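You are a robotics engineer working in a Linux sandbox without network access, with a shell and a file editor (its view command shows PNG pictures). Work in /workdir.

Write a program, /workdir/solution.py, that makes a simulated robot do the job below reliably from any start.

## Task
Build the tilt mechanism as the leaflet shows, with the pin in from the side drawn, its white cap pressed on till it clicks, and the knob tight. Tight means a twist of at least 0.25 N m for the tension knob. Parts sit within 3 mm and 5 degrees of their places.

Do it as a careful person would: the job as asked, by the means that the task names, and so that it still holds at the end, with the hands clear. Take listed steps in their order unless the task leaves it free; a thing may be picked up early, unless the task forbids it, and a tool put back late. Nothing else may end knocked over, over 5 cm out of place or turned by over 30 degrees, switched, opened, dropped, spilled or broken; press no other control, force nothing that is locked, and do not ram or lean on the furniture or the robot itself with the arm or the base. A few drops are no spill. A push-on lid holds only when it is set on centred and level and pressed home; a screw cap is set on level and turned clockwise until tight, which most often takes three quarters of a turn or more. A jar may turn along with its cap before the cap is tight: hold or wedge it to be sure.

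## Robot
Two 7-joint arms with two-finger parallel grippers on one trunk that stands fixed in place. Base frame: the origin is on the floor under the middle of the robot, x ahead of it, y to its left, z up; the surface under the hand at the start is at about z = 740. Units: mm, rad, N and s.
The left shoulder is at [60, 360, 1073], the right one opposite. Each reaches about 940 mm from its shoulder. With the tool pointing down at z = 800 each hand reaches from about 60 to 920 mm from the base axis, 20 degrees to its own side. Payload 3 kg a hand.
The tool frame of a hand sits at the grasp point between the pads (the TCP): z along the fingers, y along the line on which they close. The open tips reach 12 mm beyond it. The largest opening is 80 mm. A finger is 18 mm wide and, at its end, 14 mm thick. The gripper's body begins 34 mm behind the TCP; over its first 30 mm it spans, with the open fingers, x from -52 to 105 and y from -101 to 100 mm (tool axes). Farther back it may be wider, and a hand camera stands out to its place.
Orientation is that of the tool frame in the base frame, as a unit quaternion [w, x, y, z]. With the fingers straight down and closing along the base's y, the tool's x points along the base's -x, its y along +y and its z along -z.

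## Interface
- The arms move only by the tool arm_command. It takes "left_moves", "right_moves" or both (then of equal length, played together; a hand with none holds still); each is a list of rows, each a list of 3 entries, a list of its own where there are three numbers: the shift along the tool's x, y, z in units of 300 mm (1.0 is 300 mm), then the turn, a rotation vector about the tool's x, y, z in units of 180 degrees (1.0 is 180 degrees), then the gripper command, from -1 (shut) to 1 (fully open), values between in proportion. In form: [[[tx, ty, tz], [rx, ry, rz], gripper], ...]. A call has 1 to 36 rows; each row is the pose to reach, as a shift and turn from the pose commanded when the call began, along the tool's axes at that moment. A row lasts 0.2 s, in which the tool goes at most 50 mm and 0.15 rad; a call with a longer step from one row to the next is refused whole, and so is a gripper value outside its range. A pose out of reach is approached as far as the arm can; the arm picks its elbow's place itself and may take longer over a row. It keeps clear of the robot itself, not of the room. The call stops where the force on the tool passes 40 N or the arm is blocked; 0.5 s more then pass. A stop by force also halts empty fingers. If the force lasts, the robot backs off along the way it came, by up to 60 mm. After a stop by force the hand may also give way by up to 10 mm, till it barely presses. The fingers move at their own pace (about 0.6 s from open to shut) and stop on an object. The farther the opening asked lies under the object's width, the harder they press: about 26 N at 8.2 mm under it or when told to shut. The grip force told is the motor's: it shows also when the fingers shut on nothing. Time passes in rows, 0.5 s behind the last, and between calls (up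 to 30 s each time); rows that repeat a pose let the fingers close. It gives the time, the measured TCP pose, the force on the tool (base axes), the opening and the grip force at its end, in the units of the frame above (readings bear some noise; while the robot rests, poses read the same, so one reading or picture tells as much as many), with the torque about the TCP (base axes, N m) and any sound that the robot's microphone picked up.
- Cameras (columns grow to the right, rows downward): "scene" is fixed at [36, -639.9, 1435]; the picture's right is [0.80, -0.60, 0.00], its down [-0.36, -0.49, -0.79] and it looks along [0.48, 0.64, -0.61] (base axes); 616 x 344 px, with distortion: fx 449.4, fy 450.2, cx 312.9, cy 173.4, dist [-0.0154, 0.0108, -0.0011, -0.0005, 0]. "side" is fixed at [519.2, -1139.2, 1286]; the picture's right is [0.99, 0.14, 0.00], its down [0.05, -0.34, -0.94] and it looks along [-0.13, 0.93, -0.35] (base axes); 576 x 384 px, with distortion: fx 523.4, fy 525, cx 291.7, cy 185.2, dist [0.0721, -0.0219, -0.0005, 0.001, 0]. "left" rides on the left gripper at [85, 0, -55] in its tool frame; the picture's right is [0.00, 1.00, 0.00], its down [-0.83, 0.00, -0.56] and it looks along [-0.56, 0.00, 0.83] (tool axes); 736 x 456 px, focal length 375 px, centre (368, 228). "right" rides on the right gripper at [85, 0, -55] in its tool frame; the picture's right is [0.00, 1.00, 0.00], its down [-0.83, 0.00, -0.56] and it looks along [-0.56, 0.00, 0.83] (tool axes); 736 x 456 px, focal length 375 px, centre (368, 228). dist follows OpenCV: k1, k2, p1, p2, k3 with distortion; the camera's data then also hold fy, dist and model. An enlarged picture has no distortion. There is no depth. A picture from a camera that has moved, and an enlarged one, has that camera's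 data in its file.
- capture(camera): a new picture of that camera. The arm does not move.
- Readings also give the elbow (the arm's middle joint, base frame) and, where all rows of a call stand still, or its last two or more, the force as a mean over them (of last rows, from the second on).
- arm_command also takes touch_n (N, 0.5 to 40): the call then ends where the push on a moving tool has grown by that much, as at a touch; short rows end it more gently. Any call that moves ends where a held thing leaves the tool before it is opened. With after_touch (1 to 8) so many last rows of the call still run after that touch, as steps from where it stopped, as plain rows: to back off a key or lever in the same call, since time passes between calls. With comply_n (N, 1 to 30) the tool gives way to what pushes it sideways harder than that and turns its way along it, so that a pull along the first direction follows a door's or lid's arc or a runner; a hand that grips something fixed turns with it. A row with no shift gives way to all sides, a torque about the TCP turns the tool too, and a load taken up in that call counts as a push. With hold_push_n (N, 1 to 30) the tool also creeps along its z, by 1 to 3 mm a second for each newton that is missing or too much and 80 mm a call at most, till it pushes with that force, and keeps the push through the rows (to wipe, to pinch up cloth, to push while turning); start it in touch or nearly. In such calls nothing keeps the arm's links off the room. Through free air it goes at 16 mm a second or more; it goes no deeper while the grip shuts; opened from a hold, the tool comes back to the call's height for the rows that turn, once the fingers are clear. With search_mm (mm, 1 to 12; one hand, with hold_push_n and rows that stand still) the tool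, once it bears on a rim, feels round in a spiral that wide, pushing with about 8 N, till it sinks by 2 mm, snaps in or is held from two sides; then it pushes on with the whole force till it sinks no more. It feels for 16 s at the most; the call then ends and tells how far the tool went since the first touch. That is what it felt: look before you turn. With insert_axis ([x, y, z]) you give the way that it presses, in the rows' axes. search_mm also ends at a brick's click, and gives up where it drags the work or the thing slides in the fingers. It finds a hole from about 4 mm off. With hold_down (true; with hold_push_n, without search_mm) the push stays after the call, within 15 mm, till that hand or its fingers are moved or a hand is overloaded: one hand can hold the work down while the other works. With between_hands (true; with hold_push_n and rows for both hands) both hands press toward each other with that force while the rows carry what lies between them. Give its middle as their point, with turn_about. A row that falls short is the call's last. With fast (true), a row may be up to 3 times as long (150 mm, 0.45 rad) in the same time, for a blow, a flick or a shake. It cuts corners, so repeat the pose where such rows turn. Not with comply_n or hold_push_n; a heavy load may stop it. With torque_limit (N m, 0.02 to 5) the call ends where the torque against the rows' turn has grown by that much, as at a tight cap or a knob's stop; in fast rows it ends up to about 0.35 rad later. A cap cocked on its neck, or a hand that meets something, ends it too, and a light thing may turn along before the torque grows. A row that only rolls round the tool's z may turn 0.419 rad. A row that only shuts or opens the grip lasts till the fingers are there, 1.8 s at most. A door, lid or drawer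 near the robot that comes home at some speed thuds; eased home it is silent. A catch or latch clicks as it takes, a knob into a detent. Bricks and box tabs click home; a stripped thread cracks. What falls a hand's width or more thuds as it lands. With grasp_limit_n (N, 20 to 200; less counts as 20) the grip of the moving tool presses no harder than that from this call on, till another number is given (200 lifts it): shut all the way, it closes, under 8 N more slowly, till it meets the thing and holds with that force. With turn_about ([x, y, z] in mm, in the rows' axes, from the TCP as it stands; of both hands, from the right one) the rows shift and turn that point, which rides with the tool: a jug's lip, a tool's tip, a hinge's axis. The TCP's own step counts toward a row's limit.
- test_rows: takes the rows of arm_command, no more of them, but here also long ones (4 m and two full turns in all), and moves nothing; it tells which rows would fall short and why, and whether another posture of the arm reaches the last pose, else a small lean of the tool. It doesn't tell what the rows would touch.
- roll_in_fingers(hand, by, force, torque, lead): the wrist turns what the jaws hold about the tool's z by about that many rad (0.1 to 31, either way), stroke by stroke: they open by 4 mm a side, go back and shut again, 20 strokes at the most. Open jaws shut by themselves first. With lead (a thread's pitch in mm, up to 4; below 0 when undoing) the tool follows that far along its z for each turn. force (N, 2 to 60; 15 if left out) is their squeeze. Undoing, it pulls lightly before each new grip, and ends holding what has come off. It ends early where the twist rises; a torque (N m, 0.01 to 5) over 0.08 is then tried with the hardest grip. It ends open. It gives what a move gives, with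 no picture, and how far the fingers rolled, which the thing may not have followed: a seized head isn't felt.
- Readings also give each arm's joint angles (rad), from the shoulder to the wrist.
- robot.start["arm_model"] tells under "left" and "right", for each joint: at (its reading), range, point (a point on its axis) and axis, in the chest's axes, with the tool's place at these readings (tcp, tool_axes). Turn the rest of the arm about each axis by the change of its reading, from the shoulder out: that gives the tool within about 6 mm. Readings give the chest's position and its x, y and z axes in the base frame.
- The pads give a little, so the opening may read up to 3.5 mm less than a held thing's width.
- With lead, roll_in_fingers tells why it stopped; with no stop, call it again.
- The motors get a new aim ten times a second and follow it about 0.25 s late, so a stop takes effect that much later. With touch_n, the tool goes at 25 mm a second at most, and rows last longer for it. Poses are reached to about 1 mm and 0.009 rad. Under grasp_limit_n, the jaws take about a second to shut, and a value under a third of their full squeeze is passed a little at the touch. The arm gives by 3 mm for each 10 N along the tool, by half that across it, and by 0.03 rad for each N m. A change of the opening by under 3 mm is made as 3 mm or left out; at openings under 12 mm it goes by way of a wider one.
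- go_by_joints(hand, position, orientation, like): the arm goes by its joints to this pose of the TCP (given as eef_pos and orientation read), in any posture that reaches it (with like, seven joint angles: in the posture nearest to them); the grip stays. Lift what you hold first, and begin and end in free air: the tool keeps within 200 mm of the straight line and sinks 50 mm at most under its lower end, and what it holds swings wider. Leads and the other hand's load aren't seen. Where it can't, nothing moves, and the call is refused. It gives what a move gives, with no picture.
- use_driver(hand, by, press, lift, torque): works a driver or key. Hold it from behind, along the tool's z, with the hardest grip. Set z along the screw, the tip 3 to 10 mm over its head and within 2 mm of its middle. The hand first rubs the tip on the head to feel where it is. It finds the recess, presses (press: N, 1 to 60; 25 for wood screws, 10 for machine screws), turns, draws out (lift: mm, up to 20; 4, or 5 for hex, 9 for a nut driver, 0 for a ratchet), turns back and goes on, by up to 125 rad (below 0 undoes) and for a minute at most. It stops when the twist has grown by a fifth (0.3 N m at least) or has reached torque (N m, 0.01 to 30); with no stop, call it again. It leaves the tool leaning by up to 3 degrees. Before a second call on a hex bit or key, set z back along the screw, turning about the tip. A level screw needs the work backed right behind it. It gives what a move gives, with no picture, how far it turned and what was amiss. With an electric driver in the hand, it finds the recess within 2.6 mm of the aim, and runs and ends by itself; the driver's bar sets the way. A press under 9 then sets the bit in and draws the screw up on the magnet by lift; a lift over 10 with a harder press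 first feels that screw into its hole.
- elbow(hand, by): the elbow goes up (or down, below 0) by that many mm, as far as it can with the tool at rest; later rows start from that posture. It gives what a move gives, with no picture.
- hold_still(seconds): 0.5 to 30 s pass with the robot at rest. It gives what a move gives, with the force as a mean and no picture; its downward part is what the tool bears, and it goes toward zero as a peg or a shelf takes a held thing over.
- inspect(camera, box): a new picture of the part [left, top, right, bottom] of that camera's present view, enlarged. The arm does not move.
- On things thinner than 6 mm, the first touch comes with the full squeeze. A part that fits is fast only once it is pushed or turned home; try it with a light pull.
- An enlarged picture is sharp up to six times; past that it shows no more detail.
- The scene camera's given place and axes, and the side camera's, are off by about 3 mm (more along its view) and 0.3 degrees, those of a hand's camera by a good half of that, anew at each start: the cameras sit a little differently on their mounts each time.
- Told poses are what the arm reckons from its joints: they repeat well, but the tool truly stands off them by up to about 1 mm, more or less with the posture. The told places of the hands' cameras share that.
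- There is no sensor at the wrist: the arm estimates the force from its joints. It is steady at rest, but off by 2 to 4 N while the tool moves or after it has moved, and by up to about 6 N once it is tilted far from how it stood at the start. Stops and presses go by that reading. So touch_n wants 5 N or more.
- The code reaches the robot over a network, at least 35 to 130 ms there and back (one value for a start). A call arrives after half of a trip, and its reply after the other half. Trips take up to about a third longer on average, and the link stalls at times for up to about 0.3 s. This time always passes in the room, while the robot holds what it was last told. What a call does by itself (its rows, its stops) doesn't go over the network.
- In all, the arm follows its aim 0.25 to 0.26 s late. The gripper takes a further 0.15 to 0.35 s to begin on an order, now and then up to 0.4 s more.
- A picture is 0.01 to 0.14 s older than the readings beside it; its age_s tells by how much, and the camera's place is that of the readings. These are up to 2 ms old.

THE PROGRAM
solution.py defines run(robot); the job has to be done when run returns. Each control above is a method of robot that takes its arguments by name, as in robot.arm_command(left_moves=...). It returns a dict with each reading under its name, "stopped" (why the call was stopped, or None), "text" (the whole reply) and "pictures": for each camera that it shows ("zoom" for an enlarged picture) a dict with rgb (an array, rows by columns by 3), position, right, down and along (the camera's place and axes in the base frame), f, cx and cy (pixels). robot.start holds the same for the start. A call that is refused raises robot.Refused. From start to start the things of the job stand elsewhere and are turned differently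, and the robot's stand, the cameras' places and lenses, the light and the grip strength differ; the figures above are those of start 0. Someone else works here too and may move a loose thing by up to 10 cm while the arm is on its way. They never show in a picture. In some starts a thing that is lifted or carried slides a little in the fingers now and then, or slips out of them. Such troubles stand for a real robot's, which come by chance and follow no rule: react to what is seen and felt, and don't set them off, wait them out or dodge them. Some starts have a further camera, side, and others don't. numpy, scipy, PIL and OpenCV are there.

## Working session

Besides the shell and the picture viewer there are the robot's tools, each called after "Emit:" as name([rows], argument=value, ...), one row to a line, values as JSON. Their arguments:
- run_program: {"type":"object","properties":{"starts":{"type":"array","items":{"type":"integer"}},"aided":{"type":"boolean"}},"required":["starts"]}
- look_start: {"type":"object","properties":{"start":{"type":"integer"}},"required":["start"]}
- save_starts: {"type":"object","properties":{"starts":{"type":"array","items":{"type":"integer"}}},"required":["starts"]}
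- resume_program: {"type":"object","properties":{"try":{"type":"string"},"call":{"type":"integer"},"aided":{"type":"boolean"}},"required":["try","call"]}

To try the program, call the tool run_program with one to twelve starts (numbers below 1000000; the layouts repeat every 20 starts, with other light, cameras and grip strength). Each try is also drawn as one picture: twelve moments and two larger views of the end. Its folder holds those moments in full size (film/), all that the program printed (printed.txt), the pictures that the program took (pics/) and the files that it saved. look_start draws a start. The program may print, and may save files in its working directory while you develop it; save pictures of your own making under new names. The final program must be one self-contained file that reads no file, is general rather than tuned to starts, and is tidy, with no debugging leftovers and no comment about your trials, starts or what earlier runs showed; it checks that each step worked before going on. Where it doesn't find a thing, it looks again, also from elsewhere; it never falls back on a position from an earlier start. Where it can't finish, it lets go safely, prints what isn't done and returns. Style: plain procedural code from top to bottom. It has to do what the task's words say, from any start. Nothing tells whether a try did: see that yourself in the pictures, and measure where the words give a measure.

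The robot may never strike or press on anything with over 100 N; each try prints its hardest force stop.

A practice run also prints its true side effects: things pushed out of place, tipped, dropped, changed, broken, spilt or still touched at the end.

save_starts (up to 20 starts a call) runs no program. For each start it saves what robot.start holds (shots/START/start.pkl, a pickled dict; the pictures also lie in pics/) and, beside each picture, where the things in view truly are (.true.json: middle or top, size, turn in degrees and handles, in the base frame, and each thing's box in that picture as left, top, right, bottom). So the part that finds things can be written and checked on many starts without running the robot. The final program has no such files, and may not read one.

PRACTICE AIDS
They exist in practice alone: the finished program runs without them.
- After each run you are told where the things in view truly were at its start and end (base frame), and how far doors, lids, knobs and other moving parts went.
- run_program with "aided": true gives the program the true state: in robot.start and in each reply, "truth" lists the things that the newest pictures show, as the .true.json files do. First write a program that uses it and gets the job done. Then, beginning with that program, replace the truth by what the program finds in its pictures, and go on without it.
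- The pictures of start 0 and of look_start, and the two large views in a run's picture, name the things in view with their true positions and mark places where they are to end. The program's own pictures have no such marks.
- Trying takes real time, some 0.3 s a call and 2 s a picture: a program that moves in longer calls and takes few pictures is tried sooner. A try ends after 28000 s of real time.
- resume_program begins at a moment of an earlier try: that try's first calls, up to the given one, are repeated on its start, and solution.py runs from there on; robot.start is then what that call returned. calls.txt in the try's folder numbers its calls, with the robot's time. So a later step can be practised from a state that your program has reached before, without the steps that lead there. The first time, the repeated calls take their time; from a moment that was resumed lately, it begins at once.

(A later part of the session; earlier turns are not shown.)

```bash
cd /workdir; mkdir -p bak3 && cp p?_*.py bak3/; python sr.py 036; grep -h "pin.*head" runs/036_*/log.txt | grep "yaw -\(89\|9[01]\)" | sed 's/moved.*head/head/' | cut -c1-130 | awk 'NR%4==0' | head -30
```

```text
036_start342 The tilt mechanism is built.
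    pin 0.38 @50: lR10(z18 u1.0).. l2(z9 u1.0). 92 s
    pin 0.07 @68: lR10(z25 u1.0). l2(z9 u1.0). 62 s
    pin 0.15 @76: lR10(z9 u1.0). l3(z9 u1.0). 71 s
    pin 0.33 @83: lR10(z9 u1.0). l2(z9 u1.0). 63 s
    cap 0.37 @104: rR12(z11 u1.0). r3(z9 u1.0). 91 s
    cap 0.07 @115: rR17(z24 u0.4). r4(z9 u1.0) rR11(z0 u0.0). r3(z9 u1.0). 139 s
    cap 0.18 @132: lR15(z13 u1.0) [left hand falls short] rR16(z13 u1.0) r13(z12 u1.0) 50 s
036_start343 The tilt mechanism is built.
    -- @15 FORCE
    pin 0.07 @43: lR9(z24 u0.9) lR12(z19 u1.0) [fingers met something beside] lR15(z19 u1.0). lR9(z24 u0.9) lR14(z20 u1.0). l2(z9 u1.0). 228 s
    pin 0.17 @107: lR10(z23 u1.0). [pin has slipped out of finge] l3(z9 u1.0). 125 s
    pin 0.31 @138: l6(z18 u1.0). 68 s
    pin 0.18 @159: lR10(z21 u1.0) l20(z20 u1.0) lR15(z21 u1.0). [fingers missed pin] lR17(z21 u1.0). l2(z9 u1.0). 135 s
    cap 0.28 @206: rR12(z10 u1.0). r1(z9 u1.0). 63 s
    cap 0.02 @216: rR16(z11 u1.0). r3(z9 u1.0). 76 s
    cap 0.33 @228: r3(z11 u1.0). 37 s
036_start346 The tilt mechanism is built.
    pin 0.26 @51: l4(z9 u1.0). 48 s
    pin 0.05 @60: lR10(z9 u1.0). l4(z9 u1.0). 80 s
    pin 0.39 @70: l7(z19 u1.0). 37 s
    pin 0.3 @79: l4(z9 u1.0). 43 s
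    cap 0.25 @98: rR11(z12 u1.0). r2(z9 u1.0). 85 s
    cap 0.33 @123: rR12(z12 u1.0). r2(z9 u1.0). 86 s
    cap 0.25 @150: rR10(z11 u1.0). r4(z9 u1.0). 87 s
036_start348 The tilt mechanism is built.
    pin 0.35 @49: l6(z9 u1.0). 53 s
    -- @58 pin has slipped out of finge
    pin 0.33 @73: l4(z9 u1.0). 52 s
    pin 0.19 @83: lR10(z9 u1.0). l3(z9 u1.0). 68 s
    cap 0.4 @105: rR12(z18 u0.0). r4(z9 u1.0) rR11(z0 u0.0). r4(z9 u1.0). 108 s
    cap 0.04 @124: r5(z10 u1.0) rR9(z9 u1.0) r1(z9 u1.0). 61 s
    cap 0.24 @137: r6(z10 u1.0) rR10(z9 u1.0) r1(z9 u1.0). 65 s
036_start355 The tilt mechanism is built.
    pin 0.19 @51: l4(z9 u1.0). 41 s
    pin 0.34 @58: l4(z9 u1.0). 51 s
    pin 0.0 @68: lR9(z23 u1.0). l3(z9 u1.0). 63 s
    pin 0.27 @78: l6(z36 u0.9) lR10(z36 u0.9). l2(z9 u1.0). 134 s
    cap 0.12 @129: r4(z10 u1.0). 36 s
    cap 0.36 @135: rR10(z10 u1.0). r3(z9 u1.0). 68 s
    cap 0.19 @146: lR16(z13 u1.0). r3(z9 u1.0). 66 s
036_start360 The tilt mechanism is built.
    pin 0.27 @54: l6(z20 u1.0). 39 s
    pin 0.01 @63: lR9(z24 u1.0). l4(z9 u1.0). 72 s
    pin 0.3 @76: l4(z9 u1.0). 55 s
    pin 0.05 @85: lR10(z24 u1.0). l4(z9 u1.0). 74 s
    cap 0.19 @109: r7(z10 u1.0). 36 s
    cap 0.25 @116: rR11(z11 u1.0). r2(z9 u1.0). 89 s
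    cap 0.3 @134: r7(z10 u1.0). 58 s
   see 050 l pin 0.20 0.20/323 0.18/311  at [644.98 487.76 770.84] yaw -89.3 head 0.06/132
   see 085 l pin 0.83 0.79/316 0.78/315 0.58/281  at [643.54 374.2  748.97] yaw -90.4 head 0.68/136
   see 101 l pin 0.91   at [630.93 113.21 770.11] yaw -89.4 head 0.91/162
   see 050 l pin 0.22 0.22/297 0.20/298  at [593.   379.64 769.06] yaw -89.1 head 0.17/129
   see 124 l pin 0.27 0.27/304 0.23/280  at [585.49 384.78 771.1 ] yaw -90.1 head 0.23/129
   see 131 l pin 0.81 0.81/201 0.40/163 0.36/145 up [ 0.24 -0.    0.97] at [594.49 354.43 763.16] yaw -90.9 head 0.94/47
   see 148 l pin 0.63 0.66/182 0.63/221 0.58/233 up [-0.22  0.    0.98] at [607.89 286.54 758.62] yaw -90.1 head 0.56/117
   see 155 l pin 0.80 0.80/307 0.56/268 0.56/268 up [-0.22  0.01  0.98] at [606.81 287.54 757.58] yaw -89.8 head 0.88/145
   see 165 l pin 0.72 0.72/260 0.69/264 0.67/91 up [ 0.27 -0.    0.96] at [592.08 353.89 762.61] yaw -89.4 head 0.65/78
   see 173 l pin 0.40 0.54/42 0.49/294 0.45/168  at [592.18 362.42 759.32] yaw -91.2 head 0.25/113
   see 185 l pin 0.57 0.57/215 0.42/199 0.41/162  at [593.5  358.13 761.34] yaw -89.1 head 0.49/102
   see 001 l pin 0.88 0.88/311 0.50/284  at [443.51 282.19 770.66] yaw -89.9 head 0.79/135
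   see 072 l pin 0.40 0.87/133 0.86/133 0.85/137 up [-0.22  0.    0.98] at [458.05 213.35 760.46] yaw -89.9 head 0.25/118
   see 077 l pin 0.31 0.31/179 0.21/248  at [445.09 281.41 770.4 ] yaw -89.3 head 0.28/26
   see 003 l pin 0.65 0.65/316 0.41/290  at [593.5  333.05 769.06] yaw -89.9 head 0.62/136
   see 068 l pin 0.15 0.15/301 0.15/283  at [595.1  333.98 771.16] yaw -90.0 head 0.03/123
   see 002 l pin 0.84 0.84/319 0.47/306  at [543.38 381.92 767.84] yaw -90.0 head 0.70/134
   see 056 l pin 0.30 0.33/290 0.32/313  at [540.77 383.27 769.23] yaw -90.0 head 0.15/131
   see 081 l pin 0.59 0.67/252 0.58/273 0.54/274 up [-0.22  0.    0.98] at [550.13 334.25 759.45] yaw -89.3 head 0.44/105
   see 111 l pin 0.30 0.30/283 0.25/283  at [544.73 384.09 773.84] yaw -91.0 head 0.24/119
   see 001 l pin 0.67 0.67/319 0.37/308  at [443.35 380.86 768.83] yaw -89.9 head 0.64/134
   see 106 l pin 0.87   at [487.98  72.24 769.84] yaw -90.0 head 0.87/162
```

```bash
cd /workdir && python kl.py 036_start343 "===== placing the plate" 0 32 | cut -c1-190; python kl.py 036_start342 "cap', 'mid', 0.18" 8 32 | cut -c1-230
```

```text
===== placing the plate after call 27
 plan plate right ready cost 1.55 [584.94 70.82 743.42] up [0. 0. 1.] gap 20.0 w 60 [-0. -0. 48.] tilt -0.30 last None
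 [28 t=21] l 7 [540.4 419.9 1049.1] yaw -0 F [1.4 0.9 1. ] Mz 0.11 o 80.0 g 0.1 
 [29 t=25] r 13 [584.7 70.6 864.8] yaw 89 F [-0.7 0.3 -1.7] Mz 0.05 o 80.0 g 0.2 
 see 014 r plate 0.86 0.86/647 0.66/676 at [586.28 70.94 742.74] yaw 89.2 
 plan plate right ready cost -0.54 [586.28 70.94 742.74] up [0. 0. 1.] gap 20.0 w 60 [-0. -0. 48.] tilt -0.30 last None
 [32 t=27] r 2 [584.8 70.6 865. ] yaw 89 F [-0.5 0.2 -1.8] Mz 0.05 o 74.0 g 0.2 G200 
 [33 t=30] r 4 [585.7 70.8 803. ] yaw 89 F [0.4 0.3 -0.3] Mz 0.13 o 74.0 g 0.1 T12 
 see 015 r plate 0.87 at [585.96 71.12 742.89] yaw 89.3 
 [35 t=32] r 3 [585.7 70.7 775.6] yaw 90 F [-0.5 0. -0.7] Mz 0.3 o 74.0 g 0.0 T8 
 [36 t=34] r 2 [585.9 70.7 775.4] yaw 90 F [-0.5 -0.1 -0.8] Mz 0.3 o 64.0 g 0.0 G200 
 [37 t=36] r 2 [585.9 70.7 775.5] yaw 89 F [-0.2 0.8 -0.6] Mz -0.01 o 60.1 g 16.4 G20 
 [38 t=38] r 2 [585.5 70.3 775.5] yaw 89 F [1. -1. -0.5] Mz -0.19 o 60.1 g 28.1 G200 stopped in row 2 (right hand): FORCE STOP
 [39 t=39] r 1 [585.4 70.8 796.1] yaw 89 F [0.1 -0.1 -9.3] Mz 0.12 o 60.1 g 28.1 
 [40 t=42] r 13 [629.6 40.4 795.2] yaw 0 F [-0.6 0.1 -9.3] Mz -0.05 o 60.1 g 27.9 
 see 016 r plate 0.85 at [630.03 40.75 762.41] yaw 0.1 
 [42 t=43] r 1 [629.4 39.5 795. ] yaw -0 F [0. -0.3 -10.2] Mz -0.08 o 60.1 g 27.7 T12 
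 [43 t=46] r 9 [629.2 39.3 775.9] yaw 0 F [-0.8 -1.5 -5.6] Mz 0.14 o 60.1 g 27.8 T8 stopped in row 9 (right hand): TOUCH
 [44 t=47] r 2 [629.5 39.6 776. ] yaw -0 F [0.2 -0.3 -0.6] Mz 0.12 o 72.0 g 0.0 G200 
 [45 t=48] r 3 [629.3 39.3 831.6] yaw 0 F [0.4 1.1 -1.3] Mz 0.11 o 72.0 g 0.0 
 see 017 r plate 0.90 at [629.97 39.83 743.04] yaw -0.0 
===== the first rubber stop after call 46
 plan stop left ready cost 4.93 [496.53 255.4 739.59] up [0. 0. 1.] gap 20.0 w 24 [-0.01 -0. 5. ] tilt 0.18 last None
 [47 t=50] r 1 [629.3 39.1 866.9] yaw -0 F [0.7 0.4 -1.7] Mz 0.03 o 72.0 g 0.1 
 [48 t=53] r 13 [538.7 -340.2 1049.3] yaw 0 F [0.1 0.5 0.1] Mz -0.02 o 72.0 g 0.0 
 [49 t=57] l 10 [495.8 256.4 865.5] yaw -60 F [0.8 1.5 0.3] Mz 0.08 o 80.0 g 0.0 
 see 018 l stop 0.92 at [497.89 256.4 739.51] yaw 0.0 
 plan stop left ready cost 3.02 [497.89 256.4 739.51] up [0. 0. 1.] gap 19.6 w 24 [-0.01 -0. 5. ] tilt 0.18 last None
 [52 t=60] l 2 [495.6 256.2 865.5] yaw -60 F [1. 1.5 0.7] Mz 0.07 o 38.4 g 0.1 G200 
 [53 t=63] l 5 [497.5 256.8 782.4] yaw -60 F [1.7 0.5 0.8] Mz 0.11 o 38.4 g 0.0 T12 
 see 019 l stop 0.94 at [498.23 256.21 739.37] yaw 0.0 
 [55 t=65] l 3 [497.9 256.9 754.2] yaw -60 F [0.8 0.2 0.9] Mz 0.14 o 38.4 g 0.1 T8 
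 [541 t=749] l 5 [540.6 522.1 1059.9] yaw 0 F [0. 0.3 -0.5] Mz -0.11 o 79.4 g 0.0 
 [541 t=749] r 5 [601.3 -10. 1060.5] yaw 90 F [0.1 -0.2 1.5] Mz -0.15 o 79.8 g 0.0 
 [542 t=752] l 14 [619.2 189.9 1060. ] yaw 0 F [-0.6 -0.7 -0.7] Mz -0.23 o 79.4 g 0.1 
 [542 t=752] r 14 [620. -189.5 1059.6] yaw -0 F [0.1 0.2 1.3] Mz -0.14 o 79.8 g 0.1 
 see 132 l cap 0.33 0.33/128 0.29/123 0.24/168 at [545.46 -37.34 768.67] yaw 179.4 
 see 133 l cap 0.91 0.91/196 0.91/196 0.76/168 up [0.21 -0.01 0.98] at [591.44 30.53 752.99] yaw 66.0 [-39.64 -52.52 9.89 6.34 -11.1 65.18] 
 see 134 l cap 0.92 0.92/196 0.74/168 0.51/123 up [0.21 -0.01 0.98] at [591.45 30.48 752.84] yaw 66.0 [-39.64 -52.58 9.74 6.33 -11.09 65.23] 
 see 135 r cap 0.39 0.39/132 0.38/136 0.32/154 at [546.22 -39.05 770.14] yaw -180.0 
 plan cap left RELAY cost 14.51 [591.45 30.48 752.84] up [0.21 0. 0.98] gap 2.7 w 18 [-8.5 0. -0. ] tilt 0.60 last 0.38930675832037265
 [549 t=759] r 4 [540.1 -238. 1049.4] yaw -0 F [0.6 -0.8 -0.9] Mz 0.05 o 79.8 g 0.1 
 [550 t=762] l 14 [591.3 43.7 865.8] yaw -100 F [0.2 1.8 0. ] Mz -0.05 o 79.4 g 0.0 
 [551 t=763] l 2 [589. 30.2 865.9] yaw -109 F [-0.6 1.1 0.2] Mz -0.17 o 79.4 g 0.1 left hand out of reach, approached as far as the arm can: row 2 (row 2: the arm would meet the other arm; short by 7.
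 [552 t=764] l 1 [589. 29.7 865.9] yaw -110 F [-0.4 1.8 0.2] Mz -0.16 o 79.4 g 0.1 left hand out of reach, approached as far as the arm can: row 1 (row 1: the arm would meet the other arm; short by 7.
 [553 t=765] l 1 [589.1 30. 866. ] yaw -110 F [-0.4 1.8 0.3] Mz -0.15 o 79.4 g 0.1 left hand out of reach, approached as far as the arm can: row 1 (row 1: the arm would meet the other arm; short by 7.
 [554 t=766] l 1 [589.1 30. 866. ] yaw -110 F [-0.4 1.7 0.3] Mz -0.17 o 79.4 g 0.1 left hand out of reach, approached as far as the arm can: row 1 (row 1: the arm would meet the other arm; short by 7.
 [555 t=766] l 1 [589.1 30. 866. ] yaw -110 F [-0.4 1.8 0.3] Mz -0.17 o 79.4 g 0.1 left hand out of reach, approached as far as the arm can: row 1 (row 1: the arm would meet the other arm; short by 7.
!!!!! SETBACK the left hand falls short
 [556 t=767] l 2 [589.1 30. 866. ] yaw -110 F [-0.4 1.7 0.3] Mz -0.15 o 79.4 g 0.0 G200 
 [557 t=768] l 2 [589.1 30. 866. ] yaw -110 F [-0.4 1.8 0.3] Mz -0.15 o 79.4 g 0.1 G200 
 [558 t=769] r 2 [540.1 -238. 1050.1] yaw -0 F [-0.2 -1.2 0.1] Mz 0.0 o 79.8 g 0.0 G200 
 [559 t=770] r 2 [540.1 -238. 1050.1] yaw -0 F [-0.2 -1.3 0.2] Mz 0.0 o 79.8 g 0.1 G200 
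 plan cap right RELAY cost 16.29 [591.45 30.48 752.84] up [0.21 0. 0.98] gap 2.5 w 18 [-8.5 0. -0. ] tilt -0.55 last -0.3393067583203726
 [560 t=774] l 14 [544.7 460.6 1026. ] yaw -14 F [-1.4 -0.3 -0.5] Mz -0.12 o 79.4 g 0.1 
 [561 t=775] l 2 [538.7 521.9 1050. ] yaw 0 F [-0.7 0.2 0.3] Mz -0.12 o 79.4 g 0.1 
 [562 t=778] r 11 [588.2 22.7 865.5] yaw 66 F [0.8 -0.2 1.8] Mz 0.09 o 79.8 g 0.0 
 see 136 r cap 0.95 0.95/154 0.69/194 0.58/153 up [0.21 0. 0.98] at [590.74 28.88 752.28] yaw 65.8 [-40.37 -54.17 9.18 7.11 -11. 65.1 ] 
 plan cap right ready cost 13.49 [590.74 28.88 752.28] up [0.21 0. 0.98] gap -3.0 w 18 [-8.5 0. -0. ] tilt -0.55 last None
 [565 t=781] r 2 [588.6 22.2 865.6] yaw 66 F [0.4 0.3 1.5] Mz 0.06 o 21.8 g 0.1 G200 
 [566 t=784] r 4 [584.1 14.1 790.7] yaw 66 F [0.1 0.5 1.7] Mz 0.15 o 21.8 g 0.1 T12 
 see 137 r cap 0.96 up [0.22 -0. 0.98] at [590.76 29.19 752.06] yaw 65.9 [-40.34 -53.86 8.96 7.15 -11.16 65.14] 
 [568 t=785] r 2 [584.2 14.2 790.9] yaw 66 F [0.1 0.4 1.8] Mz 0.15 o 21.8 g 0.1 G200 
 [569 t=787] r 3 [583.8 14.8 762.6] yaw 66 F [0. 0.1 2.1] Mz 0.33 o 21.8 g 0.1 T8 
```

```bash
cd /workdir && for i in 1 2 3 4; do echo "plate*1 stop*3 housing*2 stop=5"; echo "cup*2 spring*2 cover*2 knob*2 noturn"; done > inject.txt
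```

```text
(no output)
```

Emit:
run_program(starts=[361,364,367,369,370,371,376,378], aided=true)

```text
start 361: the program ran to its end; ended at 336 s after 264 calls; force stops 0; side effects: none; picture: runs/037_start361/film.png
truly, at the start (base frame, mm): seat plate middle [518.0, 115.0, 791.0], turned 14.0 degrees; rubber stop middle [432.0, 471.0, 745.0], turned -79.0 degrees; rubber stop middle [460.0, 373.0, 745.0], turned -99.0 degrees; rocker housing middle [688.0, 368.0, 770.0], turned 28.0 degrees; pivot pin middle [544.0, 402.0, 770.0], turned 0.0 degrees; spring cup middle [529.0, -71.0, 745.0], turned -143.0 degrees; tilt spring middle [402.0, -84.0, 760.0], turned 25.0 degrees; spring cover middle [540.0, -257.0, 753.0], turned 57.0 degrees; pin cap middle [457.0, -90.0, 769.0], turned 180.0 degrees; tension knob middle [631.0, -118.0, 754.0], turned -170.0 degrees; leaflet middle [870.0, -1.0, 873.0], turned -90.0 degrees
truly, at the end (base frame, mm): seat plate middle [589.0, 91.0, 791.0], turned -90.0 degrees; rubber stop middle [668.0, 90.0, 752.0], turned -45.0 degrees; rubber stop middle [522.0, 92.0, 752.0], turned -102.0 degrees; rocker housing middle [594.0, 91.0, 787.0], turned -90.0 degrees; pivot pin middle [544.0, 402.0, 770.0], turned 0.0 degrees; spring cup middle [529.0, -71.0, 745.0], turned -143.0 degrees; tilt spring middle [402.0, -84.0, 760.0], turned 25.0 degrees; spring cover middle [540.0, -257.0, 753.0], turned 57.0 degrees; pin cap middle [457.0, -90.0, 769.0], turned 180.0 degrees; tension knob middle [631.0, -118.0, 754.0], turned -170.0 degrees
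INJECT plate*1 stop*3 housing*2 stop=5
the housing: the housing is not in its seat
the housing: the housing has slipped out of the fingers
The tilt mechanism is built.

start 364: the program ran to its end; ended at 718 s after 530 calls; force stops 0; side effects: none; picture: runs/037_start364/film.png
truly, at the start (base frame, mm): seat plate middle [545.0, 152.0, 791.0], turned -54.0 degrees; rubber stop middle [552.0, 304.0, 745.0], turned 141.0 degrees; rubber stop middle [467.0, 323.0, 745.0], turned -180.0 degrees; rocker housing middle [724.0, 412.0, 770.0], turned -38.0 degrees; pivot pin middle [595.0, 452.0, 770.0], turned 0.0 degrees; spring cup middle [699.0, -73.0, 745.0], turned -109.0 degrees; tilt spring middle [595.0, -104.0, 760.0], turned 123.0 degrees; spring cover middle [723.0, -178.0, 753.0], turned 172.0 degrees; pin cap middle [507.0, -40.0, 769.0], turned 180.0 degrees; tension knob middle [548.0, -256.0, 754.0], turned -159.0 degrees
truly, at the end (base frame, mm): seat plate middle [591.0, 96.0, 791.0], turned -90.0 degrees; rubber stop middle [525.0, 97.0, 752.0], turned 111.0 degrees; rubber stop middle [670.0, 96.0, 752.0], turned -135.0 degrees; rocker housing middle [598.0, 96.0, 787.0], turned -90.0 degrees; pivot pin middle [591.0, 97.0, 770.0], turned 0.0 degrees; spring cup middle [641.0, 96.0, 790.0], turned -90.0 degrees; tilt spring middle [642.0, 96.0, 808.0], turned 62.0 degrees; spring cover middle [642.0, 96.0, 817.0], turned -142.0 degrees; pin cap middle [591.0, 57.0, 770.0], turned -180.0 degrees; tension knob middle [641.0, 96.0, 850.0], turned -151.0 degrees; leaflet middle [892.0, 4.0, 873.0], turned -92.0 degrees
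INJECT cup*2 spring*2 cover*2 knob*2 noturn
the spring: the spring is not in its seat
the knob: the knob is not under the hand

start 367: the program ran to its end; ended at 838 s after 623 calls; force stops 0; side effects: none; picture: runs/037_start367/film.png
truly, at the start (base frame, mm): seat plate middle [707.0, 149.0, 791.0], turned 75.0 degrees; rubber stop middle [704.0, 441.0, 745.0], turned -51.0 degrees; rubber stop middle [487.0, 124.0, 745.0], turned -116.0 degrees; rocker housing middle [543.0, 406.0, 770.0], turned 32.0 degrees; pivot pin middle [644.0, 452.0, 770.0], turned 0.0 degrees; spring cup middle [630.0, -291.0, 745.0], turned -117.0 degrees; tilt spring middle [568.0, -117.0, 760.0], turned -108.0 degrees; spring cover middle [774.0, -59.0, 753.0], turned -67.0 degrees; pin cap middle [557.0, -40.0, 769.0], turned 180.0 degrees; tension knob middle [677.0, -128.0, 754.0], turned 69.0 degrees
truly, at the end (base frame, mm): seat plate middle [626.0, 84.0, 791.0], turned -90.0 degrees; rubber stop middle [560.0, 83.0, 752.0], turned -91.0 degrees; rubber stop middle [705.0, 84.0, 752.0], turned -84.0 degrees; rocker housing middle [632.0, 84.0, 787.0], turned -90.0 degrees; pivot pin middle [626.0, 85.0, 770.0], turned 0.0 degrees; spring cup middle [677.0, 84.0, 790.0], turned -106.0 degrees; tilt spring middle [677.0, 83.0, 808.0], turned 129.0 degrees; spring cover middle [677.0, 85.0, 817.0], turned 75.0 degrees; pin cap middle [626.0, 44.0, 770.0], turned 0.0 degrees; tension knob middle [676.0, 84.0, 850.0], turned 90.0 degrees; leaflet middle [1004.0, 70.0, 873.0], turned -94.0 degrees
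INJECT cup*2 spring*2 cover*2 knob*2 noturn
placing the plate: the plate has slipped out of the fingers
the second rubber stop: the stop has slipped out of the fingers
the cap: the cap has slipped out of the fingers
the spring: the spring is not in its seat

start 369: the program ran to its end; ended at 825 s after 635 calls; force stops 0; side effects: none; picture: runs/037_start369/film.png
truly, at the start (base frame, mm): seat plate middle [592.0, 93.0, 791.0], turned 30.0 degrees; rubber stop middle [471.0, 365.0, 745.0], turned -12.0 degrees; rubber stop middle [417.0, 161.0, 745.0], turned 126.0 degrees; rocker housing middle [591.0, 300.0, 770.0], turned -90.0 degrees; pivot pin middle [545.0, 402.0, 770.0], turned 0.0 degrees; spring cup middle [669.0, -88.0, 745.0], turned 128.0 degrees; tilt spring middle [524.0, -196.0, 760.0], turned 26.0 degrees; spring cover middle [409.0, -13.0, 753.0], turned -124.0 degrees; pin cap middle [457.0, -90.0, 769.0], turned 180.0 degrees; tension knob middle [638.0, -225.0, 754.0], turned 118.0 degrees; leaflet middle [871.0, -21.0, 873.0], turned -83.0 degrees
truly, at the end (base frame, mm): seat plate middle [588.0, 90.0, 791.0], turned -90.0 degrees; rubber stop middle [522.0, 91.0, 752.0], turned -72.0 degrees; rubber stop middle [666.0, 90.0, 752.0], turned -176.0 degrees; rocker housing middle [594.0, 91.0, 787.0], turned -90.0 degrees; pivot pin middle [587.0, 92.0, 770.0], turned -1.0 degrees; spring cup middle [637.0, 91.0, 790.0], turned 135.0 degrees; tilt spring middle [637.0, 91.0, 808.0], turned 38.0 degrees; spring cover middle [580.0, 69.0, 800.0], turned -118.0 degrees; pin cap middle [587.0, 51.0, 770.0], turned 179.0 degrees; tension knob middle [638.0, -225.0, 754.0], turned 118.0 degrees
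INJECT cup*2 spring*2 cover*2 knob*2 noturn
the cup: the cup is not in its seat
the cup: the cup is not in its seat
the spring: the spring is not under the hand
the cover: the right hand was stopped on its way: out of reach
the cover: the right hand was stopped on its way: out of reach
the cover: the right hand was stopped on its way: out of reach
the cover: the right hand was stopped on its way: out of reach
the cover: the right hand was stopped on its way: out of reach
the cover: the right hand was stopped on its way: out of reach
the cover: the right hand was stopped on its way: out of reach
the cover: the right hand was stopped on its way: out of reach
the cover: the right hand was stopped on its way: out of reach
the cover: the right hand was stopped on its way: out of reach
the cover: the right hand was stopped on its way: out of reach
the cover: the right hand was stopped on its way: out of reach
Not done: the cover, the knob

start 370: the program ran to its end; ended at 381 s after 303 calls; force stops 0; side effects: none; picture: runs/037_start370/film.png
truly, at the start (base frame, mm): seat plate middle [699.0, 135.0, 791.0], turned -86.0 degrees; rubber stop middle [508.0, 139.0, 745.0], turned 29.0 degrees; rubber stop middle [469.0, 202.0, 745.0], turned 114.0 degrees; rocker housing middle [784.0, 432.0, 770.0], turned -9.0 degrees; pivot pin middle [645.0, 452.0, 770.0], turned 0.0 degrees; spring cup middle [729.0, -21.0, 745.0], turned -72.0 degrees; tilt spring middle [498.0, 27.0, 760.0], turned -93.0 degrees; spring cover middle [693.0, -192.0, 753.0], turned -31.0 degrees; pin cap middle [557.0, -40.0, 769.0], turned 180.0 degrees; tension knob middle [663.0, 290.0, 754.0], turned -156.0 degrees
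truly, at the end (base frame, mm): seat plate middle [636.0, 91.0, 791.0], turned -90.0 degrees; rubber stop middle [570.0, 91.0, 752.0], turned 19.0 degrees; rubber stop middle [715.0, 90.0, 752.0], turned 135.0 degrees; rocker housing middle [642.0, 91.0, 787.0], turned -90.0 degrees; pivot pin middle [645.0, 452.0, 770.0], turned 0.0 degrees; spring cup middle [729.0, -21.0, 745.0], turned -72.0 degrees; tilt spring middle [498.0, 27.0, 760.0], turned -93.0 degrees; spring cover middle [693.0, -192.0, 753.0], turned -31.0 degrees; pin cap middle [557.0, -40.0, 769.0], turned 180.0 degrees; tension knob middle [663.0, 290.0, 754.0], turned -156.0 degrees
INJECT plate*1 stop*3 housing*2 stop=5
The tilt mechanism is built.

start 371: the program ran to its end; ended at 367 s after 293 calls; force stops 0; side effects: none; picture: runs/037_start371/film.png
truly, at the start (base frame, mm): seat plate middle [470.0, 71.0, 791.0], turned 173.0 degrees; rubber stop middle [392.0, 242.0, 745.0], turned -30.0 degrees; rubber stop middle [580.0, 250.0, 745.0], turned 60.0 degrees; rocker housing middle [521.0, 332.0, 770.0], turned 179.0 degrees; pivot pin middle [444.0, 352.0, 770.0], turned 0.0 degrees; spring cup middle [491.0, -358.0, 745.0], turned -104.0 degrees; tilt spring middle [663.0, -323.0, 760.0], turned -157.0 degrees; spring cover middle [330.0, -59.0, 753.0], turned 133.0 degrees; pin cap middle [357.0, -140.0, 769.0], turned 180.0 degrees; tension knob middle [485.0, -206.0, 754.0], turned -140.0 degrees; leaflet middle [739.0, 57.0, 873.0], turned -88.0 degrees
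truly, at the end (base frame, mm): seat plate middle [490.0, 40.0, 791.0], turned -90.0 degrees; rubber stop middle [425.0, 40.0, 752.0], turned 31.0 degrees; rubber stop middle [570.0, 40.0, 752.0], turned -108.0 degrees; rocker housing middle [497.0, 40.0, 787.0], turned -90.0 degrees; pivot pin middle [583.0, 414.0, 747.0], turned -38.0 degrees; spring cup middle [491.0, -358.0, 745.0], turned -104.0 degrees; tilt spring middle [663.0, -323.0, 760.0], turned -157.0 degrees; spring cover middle [330.0, -59.0, 753.0], turned 133.0 degrees; pin cap middle [357.0, -140.0, 769.0], turned 180.0 degrees; tension knob middle [485.0, -206.0, 754.0], turned -140.0 degrees; masking tape middle [825.0, -390.0, 752.0], turned -90.0 degrees
INJECT plate*1 stop*3 housing*2 stop=5
the first rubber stop: the stop is not in its seat
The tilt mechanism is built.

start 376: the program ran to its end; ended at 550 s after 243 calls; force stops 0; side effects: none; picture: runs/037_start376/film.png
truly, at the start (base frame, mm): seat plate middle [640.0, -104.0, 791.0], turned 172.0 degrees; rubber stop middle [518.0, -62.0, 745.0], turned -173.0 degrees; rubber stop middle [726.0, 79.0, 745.0], turned -10.0 degrees; rocker housing middle [737.0, 198.0, 770.0], turned 13.0 degrees; pivot pin middle [644.0, 252.0, 770.0], turned 0.0 degrees; spring cup middle [612.0, -351.0, 745.0], turned 90.0 degrees; tilt spring middle [496.0, -360.0, 760.0], turned 141.0 degrees; spring cover middle [849.0, -379.0, 753.0], turned -69.0 degrees; pin cap middle [557.0, -240.0, 769.0], turned 180.0 degrees; tension knob middle [793.0, -224.0, 754.0], turned 159.0 degrees
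truly, at the end (base frame, mm): seat plate middle [648.0, -29.0, 791.0], turned -90.0 degrees; rubber stop middle [498.0, -147.0, 745.0], turned 180.0 degrees; rubber stop middle [725.0, 0.0, 752.0], turned -172.0 degrees; rocker housing middle [737.0, 198.0, 770.0], turned 13.0 degrees; pivot pin middle [644.0, 252.0, 770.0], turned 0.0 degrees; spring cup middle [612.0, -351.0, 745.0], turned 90.0 degrees; tilt spring middle [496.0, -360.0, 760.0], turned 141.0 degrees; spring cover middle [849.0, -379.0, 753.0], turned -69.0 degrees; pin cap middle [557.0, -240.0, 769.0], turned 180.0 degrees; tension knob middle [793.0, -224.0, 754.0], turned 159.0 degrees
INJECT plate*1 stop*3 housing*2 stop=5
the first rubber stop: the stop is not under the hand
the first rubber stop: the stop can't be taken so that it reaches its place

start 378: the program ran to its end; ended at 644 s after 492 calls; force stops 0; side effects: none; picture: runs/037_start378/film.png
truly, at the start (base frame, mm): seat plate middle [635.0, 117.0, 791.0], turned 90.0 degrees; rubber stop middle [614.0, -2.0, 745.0], turned 148.0 degrees; rubber stop middle [650.0, 344.0, 745.0], turned 145.0 degrees; rocker housing middle [743.0, 402.0, 770.0], turned -9.0 degrees; pivot pin middle [595.0, 452.0, 770.0], turned 0.0 degrees; spring cup middle [643.0, -133.0, 745.0], turned 148.0 degrees; tilt spring middle [466.0, 6.0, 760.0], turned -159.0 degrees; spring cover middle [746.0, -159.0, 753.0], turned -75.0 degrees; pin cap middle [507.0, -40.0, 769.0], turned 180.0 degrees; tension knob middle [546.0, -174.0, 754.0], turned -85.0 degrees
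truly, at the end (base frame, mm): seat plate middle [572.0, 123.0, 791.0], turned -90.0 degrees; rubber stop middle [506.0, 124.0, 752.0], turned -163.0 degrees; rubber stop middle [651.0, 123.0, 752.0], turned -135.0 degrees; rocker housing middle [577.0, 123.0, 787.0], turned -90.0 degrees; pivot pin middle [572.0, 125.0, 770.0], turned 179.0 degrees; spring cup middle [617.0, 77.0, 762.0], turned 154.0 degrees; tilt spring middle [466.0, 6.0, 760.0], turned -159.0 degrees; spring cover middle [746.0, -159.0, 753.0], turned -75.0 degrees; pin cap middle [571.0, 85.0, 770.0], turned 179.0 degrees; tension knob middle [546.0, -174.0, 754.0], turned -85.0 degrees
INJECT cup*2 spring*2 cover*2 knob*2 noturn
the first rubber stop: the stop has slipped out of the fingers
the first rubber stop: the stop has slipped out of the fingers
the second rubber stop: the stop has slipped out of the fingers
the cup: the cup is not in its seat
the cup: the left hand was stopped: stopped in row 4 (left hand): the force on the tool changed by as much as was asked; the commanded pose now lies on the row's line, as far along as the tool got
the cup: the right hand was stopped: stopped in row 4 (right hand): the force on the tool changed by as much as was asked; the commanded pose now lies on the row's line, as far along as the tool got
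the cup: the left hand was stopped: stopped in row 4 (left hand): the force on the tool changed by as much as was asked; the commanded pose now lies on the row's line, as far along as the tool got
the cup: the right hand was stopped: stopped in row 4 (right hand): the force on the tool changed by as much as was asked; the commanded pose now lies on the row's line, as far along as the tool got
the cup: the left hand was stopped: stopped in row 4 (left hand): the force on the tool changed by as much as was asked; the commanded pose now lies on the row's line, as far along as the tool got
the cup: the left hand was stopped: stopped in row 4 (left hand): the force on the tool changed by as much as was asked; the commanded pose now lies on the row's line, as far along as the tool got
the cup: the left hand was stopped: stopped in row 4 (left hand): the force on the tool changed by as much as was asked; the commanded pose now lies on the row's line, as far along as the tool got
the cup: the right hand was stopped: stopped in row 4 (right hand): the force on the tool changed by as much as was asked; the commanded pose now lies on the row's line, as far along as the tool got
the cup: the fingers met something beside the cup
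the cup: the left hand was stopped: stopped in row 4 (left hand): the force on the tool changed by as much as was asked; the commanded pose now lies on the row's line, as far along as the tool got
the cup: the left hand was stopped: stopped in row 4 (left hand): the force on the tool changed by as much as was asked; the commanded pose now lies on the row's line, as far along as the tool got
Not done: the cup, the spring, the cover, the knob
```

```bash
cd /workdir && ls && wc -l p*.py debug.py inject.py stress.py && python sr.py 037 | tail -70
```

```text
__pycache__
bak
bak2
bak3
body.py
build.sh
debug.py
dev.py
ed.py
exp.py
exp_drop.py
fallen.pkl
inject.py
inject.txt
kl.py
layouts.pkl
lg.sh
lg2.sh
lib.py
mklayouts.py
mkresume.sh
models0.py
montage.py
off.py
p1_geom.py
p2_parts.py
p3_arm.py
p4_find.py
p5_job.py
pics
plan.py
resume.py
runs
shots
show_truth.py
solution.py
sr.py
start0
stress.py
t1.py
t10.py
t11.py
t12.py
t13.py
t14.py
t15.py
t16.py
t16b.py
t17.py
t18.py
t19.py
t2.py
t20.py
t21.py
t22.py
t23.py
t24.py
t25.py
t26.py
t27.py
t28.py
t29.py
t3.py
t30.py
t31.py
t4.py
t5.py
t6.py
t7.py
t8.py
t9.py
  288 p1_geom.py
  142 p2_parts.py
  188 p3_arm.py
  397 p4_find.py
  690 p5_job.py
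    7 plan.py
   77 debug.py
   44 inject.py
   52 stress.py
 1885 total
037_start361 The tilt mechanism is built.
    plate 0.44 @17: r2(z2 u1.0). 34 s
    stop 0.04 @24: l4(z-1 u1.0). 22 s
    stop 0.81 @27: l4(z-1 u1.0). 26 s
    stop 0.17 @29: l4(z-1 u1.0). 32 s
    housing 0.99 @48: [housing is not in its seat] l2(z44 u0.9). 42 s
    -- @54 housing has slipped out of f
037_start364 the knob: the knob is not under the hand
    cup 0.61 @69: l6(z7 u1.0). 38 s
    cup 0.3 @73: l4(z0 u1.0). 30 s
    spring 0.56 @82: l1(z-2 u1.0). 36 s
    spring 0.69 @86: [spring is not in its seat] rR10(z14 u0.0). r1(z-2 u1.0). 72 s
    cover 0.11 @103: r2(z1 u1.0). 32 s
    cover 0.71 @106: l2(z1 u1.0). 34 s
    -- @116 knob is not under hand
    knob 0.46 @122: r1(z1 u1.0). 40 s
    knob 0.52 @127: r1(z0 u1.0). 41 s
037_start367 the spring: the spring is not in its seat
    -- @19 plate has slipped out of fin
    -- @32 stop has slipped out of fing
    -- @56 cap has slipped out of finge
    cup 0.66 @85: r4(z0 u1.0). 33 s
    cup 0.81 @88: r6(z0 u1.0). 31 s
    spring 0.94 @97: [spring is not in its seat] rR10(z15 u-0.0). r1(z-2 u1.0). 73 s
    spring 0.8 @109: rR11(z14 u0.0). r1(z-2 u1.0). 70 s
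    cover 0.45 @123: l3(z5 u1.0). 37 s
    cover 0.58 @128: rR12(z24 u-0.1). r2(z0 u1.0). 76 s
    knob 0.11 @148: r2(z1 u1.0). 28 s
    knob 0.23 @151: r2(z0 u1.0). 31 s
037_start369 Not done: the cover, the knob
    cup 0.93 @77: [cup is not in its seat] rR19(z17 u-1.0). r4(z0 u1.0) rR11(z19 u0.0). r4(z0 u1.0). 120 s
    cup 0.94 @100: [cup is not in its seat] rR11(z64 u0.2). r3(z0 u1.0). 74 s
    -- @118 spring is not under hand
    spring 0.73 @122: rR11(z16 u-0.0). r1(z-2 u1.0). 70 s
    spring 0.15 @130: r1(z-2 u1.0). 30 s
    cover 0.01 @139: l2(z1 u1.0). 33 s
    cover 0.8 @144: rR11(z24 u0.3) lR14(z33 u-0.6) [right hand was stopped on it] lR16(z33 u-0.6) [right hand was stopped on it] lR18(z33 u-0.6) [right hand was stopped on it] lR20(z33 u-0.6) [right hand was stopped on it] lR22(z33 u-0.6) [right hand was stopped on it] lR24(z33 u-0.6) [right hand was stopped on it] lR26(z33 u-0.6) [right hand was stopped on it] lR27(z33 u-0.6) [right hand was stopped on it] lR28(z33 u-0.6) [right hand was stopped on it] lR30(z33 u-0.6) [right hand was stopped on it] lR31(z33 u-0.6) [right hand was stopped on it] lR32(z33 u-0.6) [right hand was stopped on it] UNRESOLVED
037_start370 The tilt mechanism is built.
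    plate 0.81 @17: l2(z3 u1.0). 29 s
    stop 0.09 @25: l4(z0 u1.0). 22 s
    stop 0.34 @29: l4(z0 u1.0). 25 s
    stop 0.53 @34: lR13(z5 u0.9) lR12(z7 u1.0). l4(z0 u1.0). 63 s
    housing 0.65 @65: l2(z1 u1.0). 31 s
    housing 0.81 @69: l2(z5 u1.0). 34 s
037_start371 The tilt mechanism is built.
    plate 0.35 @17: r2(z4 u1.0). 40 s
    stop 0.39 @25: l4(z0 u1.0). 24 s
    stop 0.6 @28: l4(z0 u1.0). 22 s
    stop 0.83 @31: [stop is not in its seat] l3(z4 u1.0).. 36 s
    housing 0.51 @55: l3(z2 u1.0). 51 s
    housing 0.27 @63: l3(z5 u1.0). 38 s
037_start376 the first rubber stop: the stop can't be taken so that it re
    plate 0.32 @17: l2(z3 u1.0). 33 s
    -- @24 stop is not under hand
    stop 0.72 @27: rR9(z-1 u1.0)......... [stop can't be taken so that ] rR8(z0 u1.0).... UNRESOLVED
037_start378 Not done: the cup, the spring, the cover, the knob
    -- @22 stop has slipped out of fing
    -- @25 stop has slipped out of fing
    -- @39 stop has slipped out of fing
    cup 0.15 @94: r4(z1 u1.0). 31 s
    cup 0.87 @97: [cup is not in its seat] lR56(z20 u0.5). [left hand was stopped: stopp] rR56(z20 u0.5). [right hand was stopped: stop] lR66(z20 u0.5). [left hand was stopped: stopp] rR60(z20 u0.5). [right hand was stopped: stop] lR64(z20 u0.5). [left hand was stopped: stopp] lR60(z20 u0.5). [left hand was stopped: stopp] lR62(z20 u0.5). [left hand was stopped: stopp] rR63(z20 u0.5). [right hand was stopped: stop] rR69(z20 u0.5). [fingers met something beside] lR73(z20 u0.5). [left hand was stopped: stopp] lR70(z19 u0.5). [left hand was stopped: stopp] UNRESOLVED
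```

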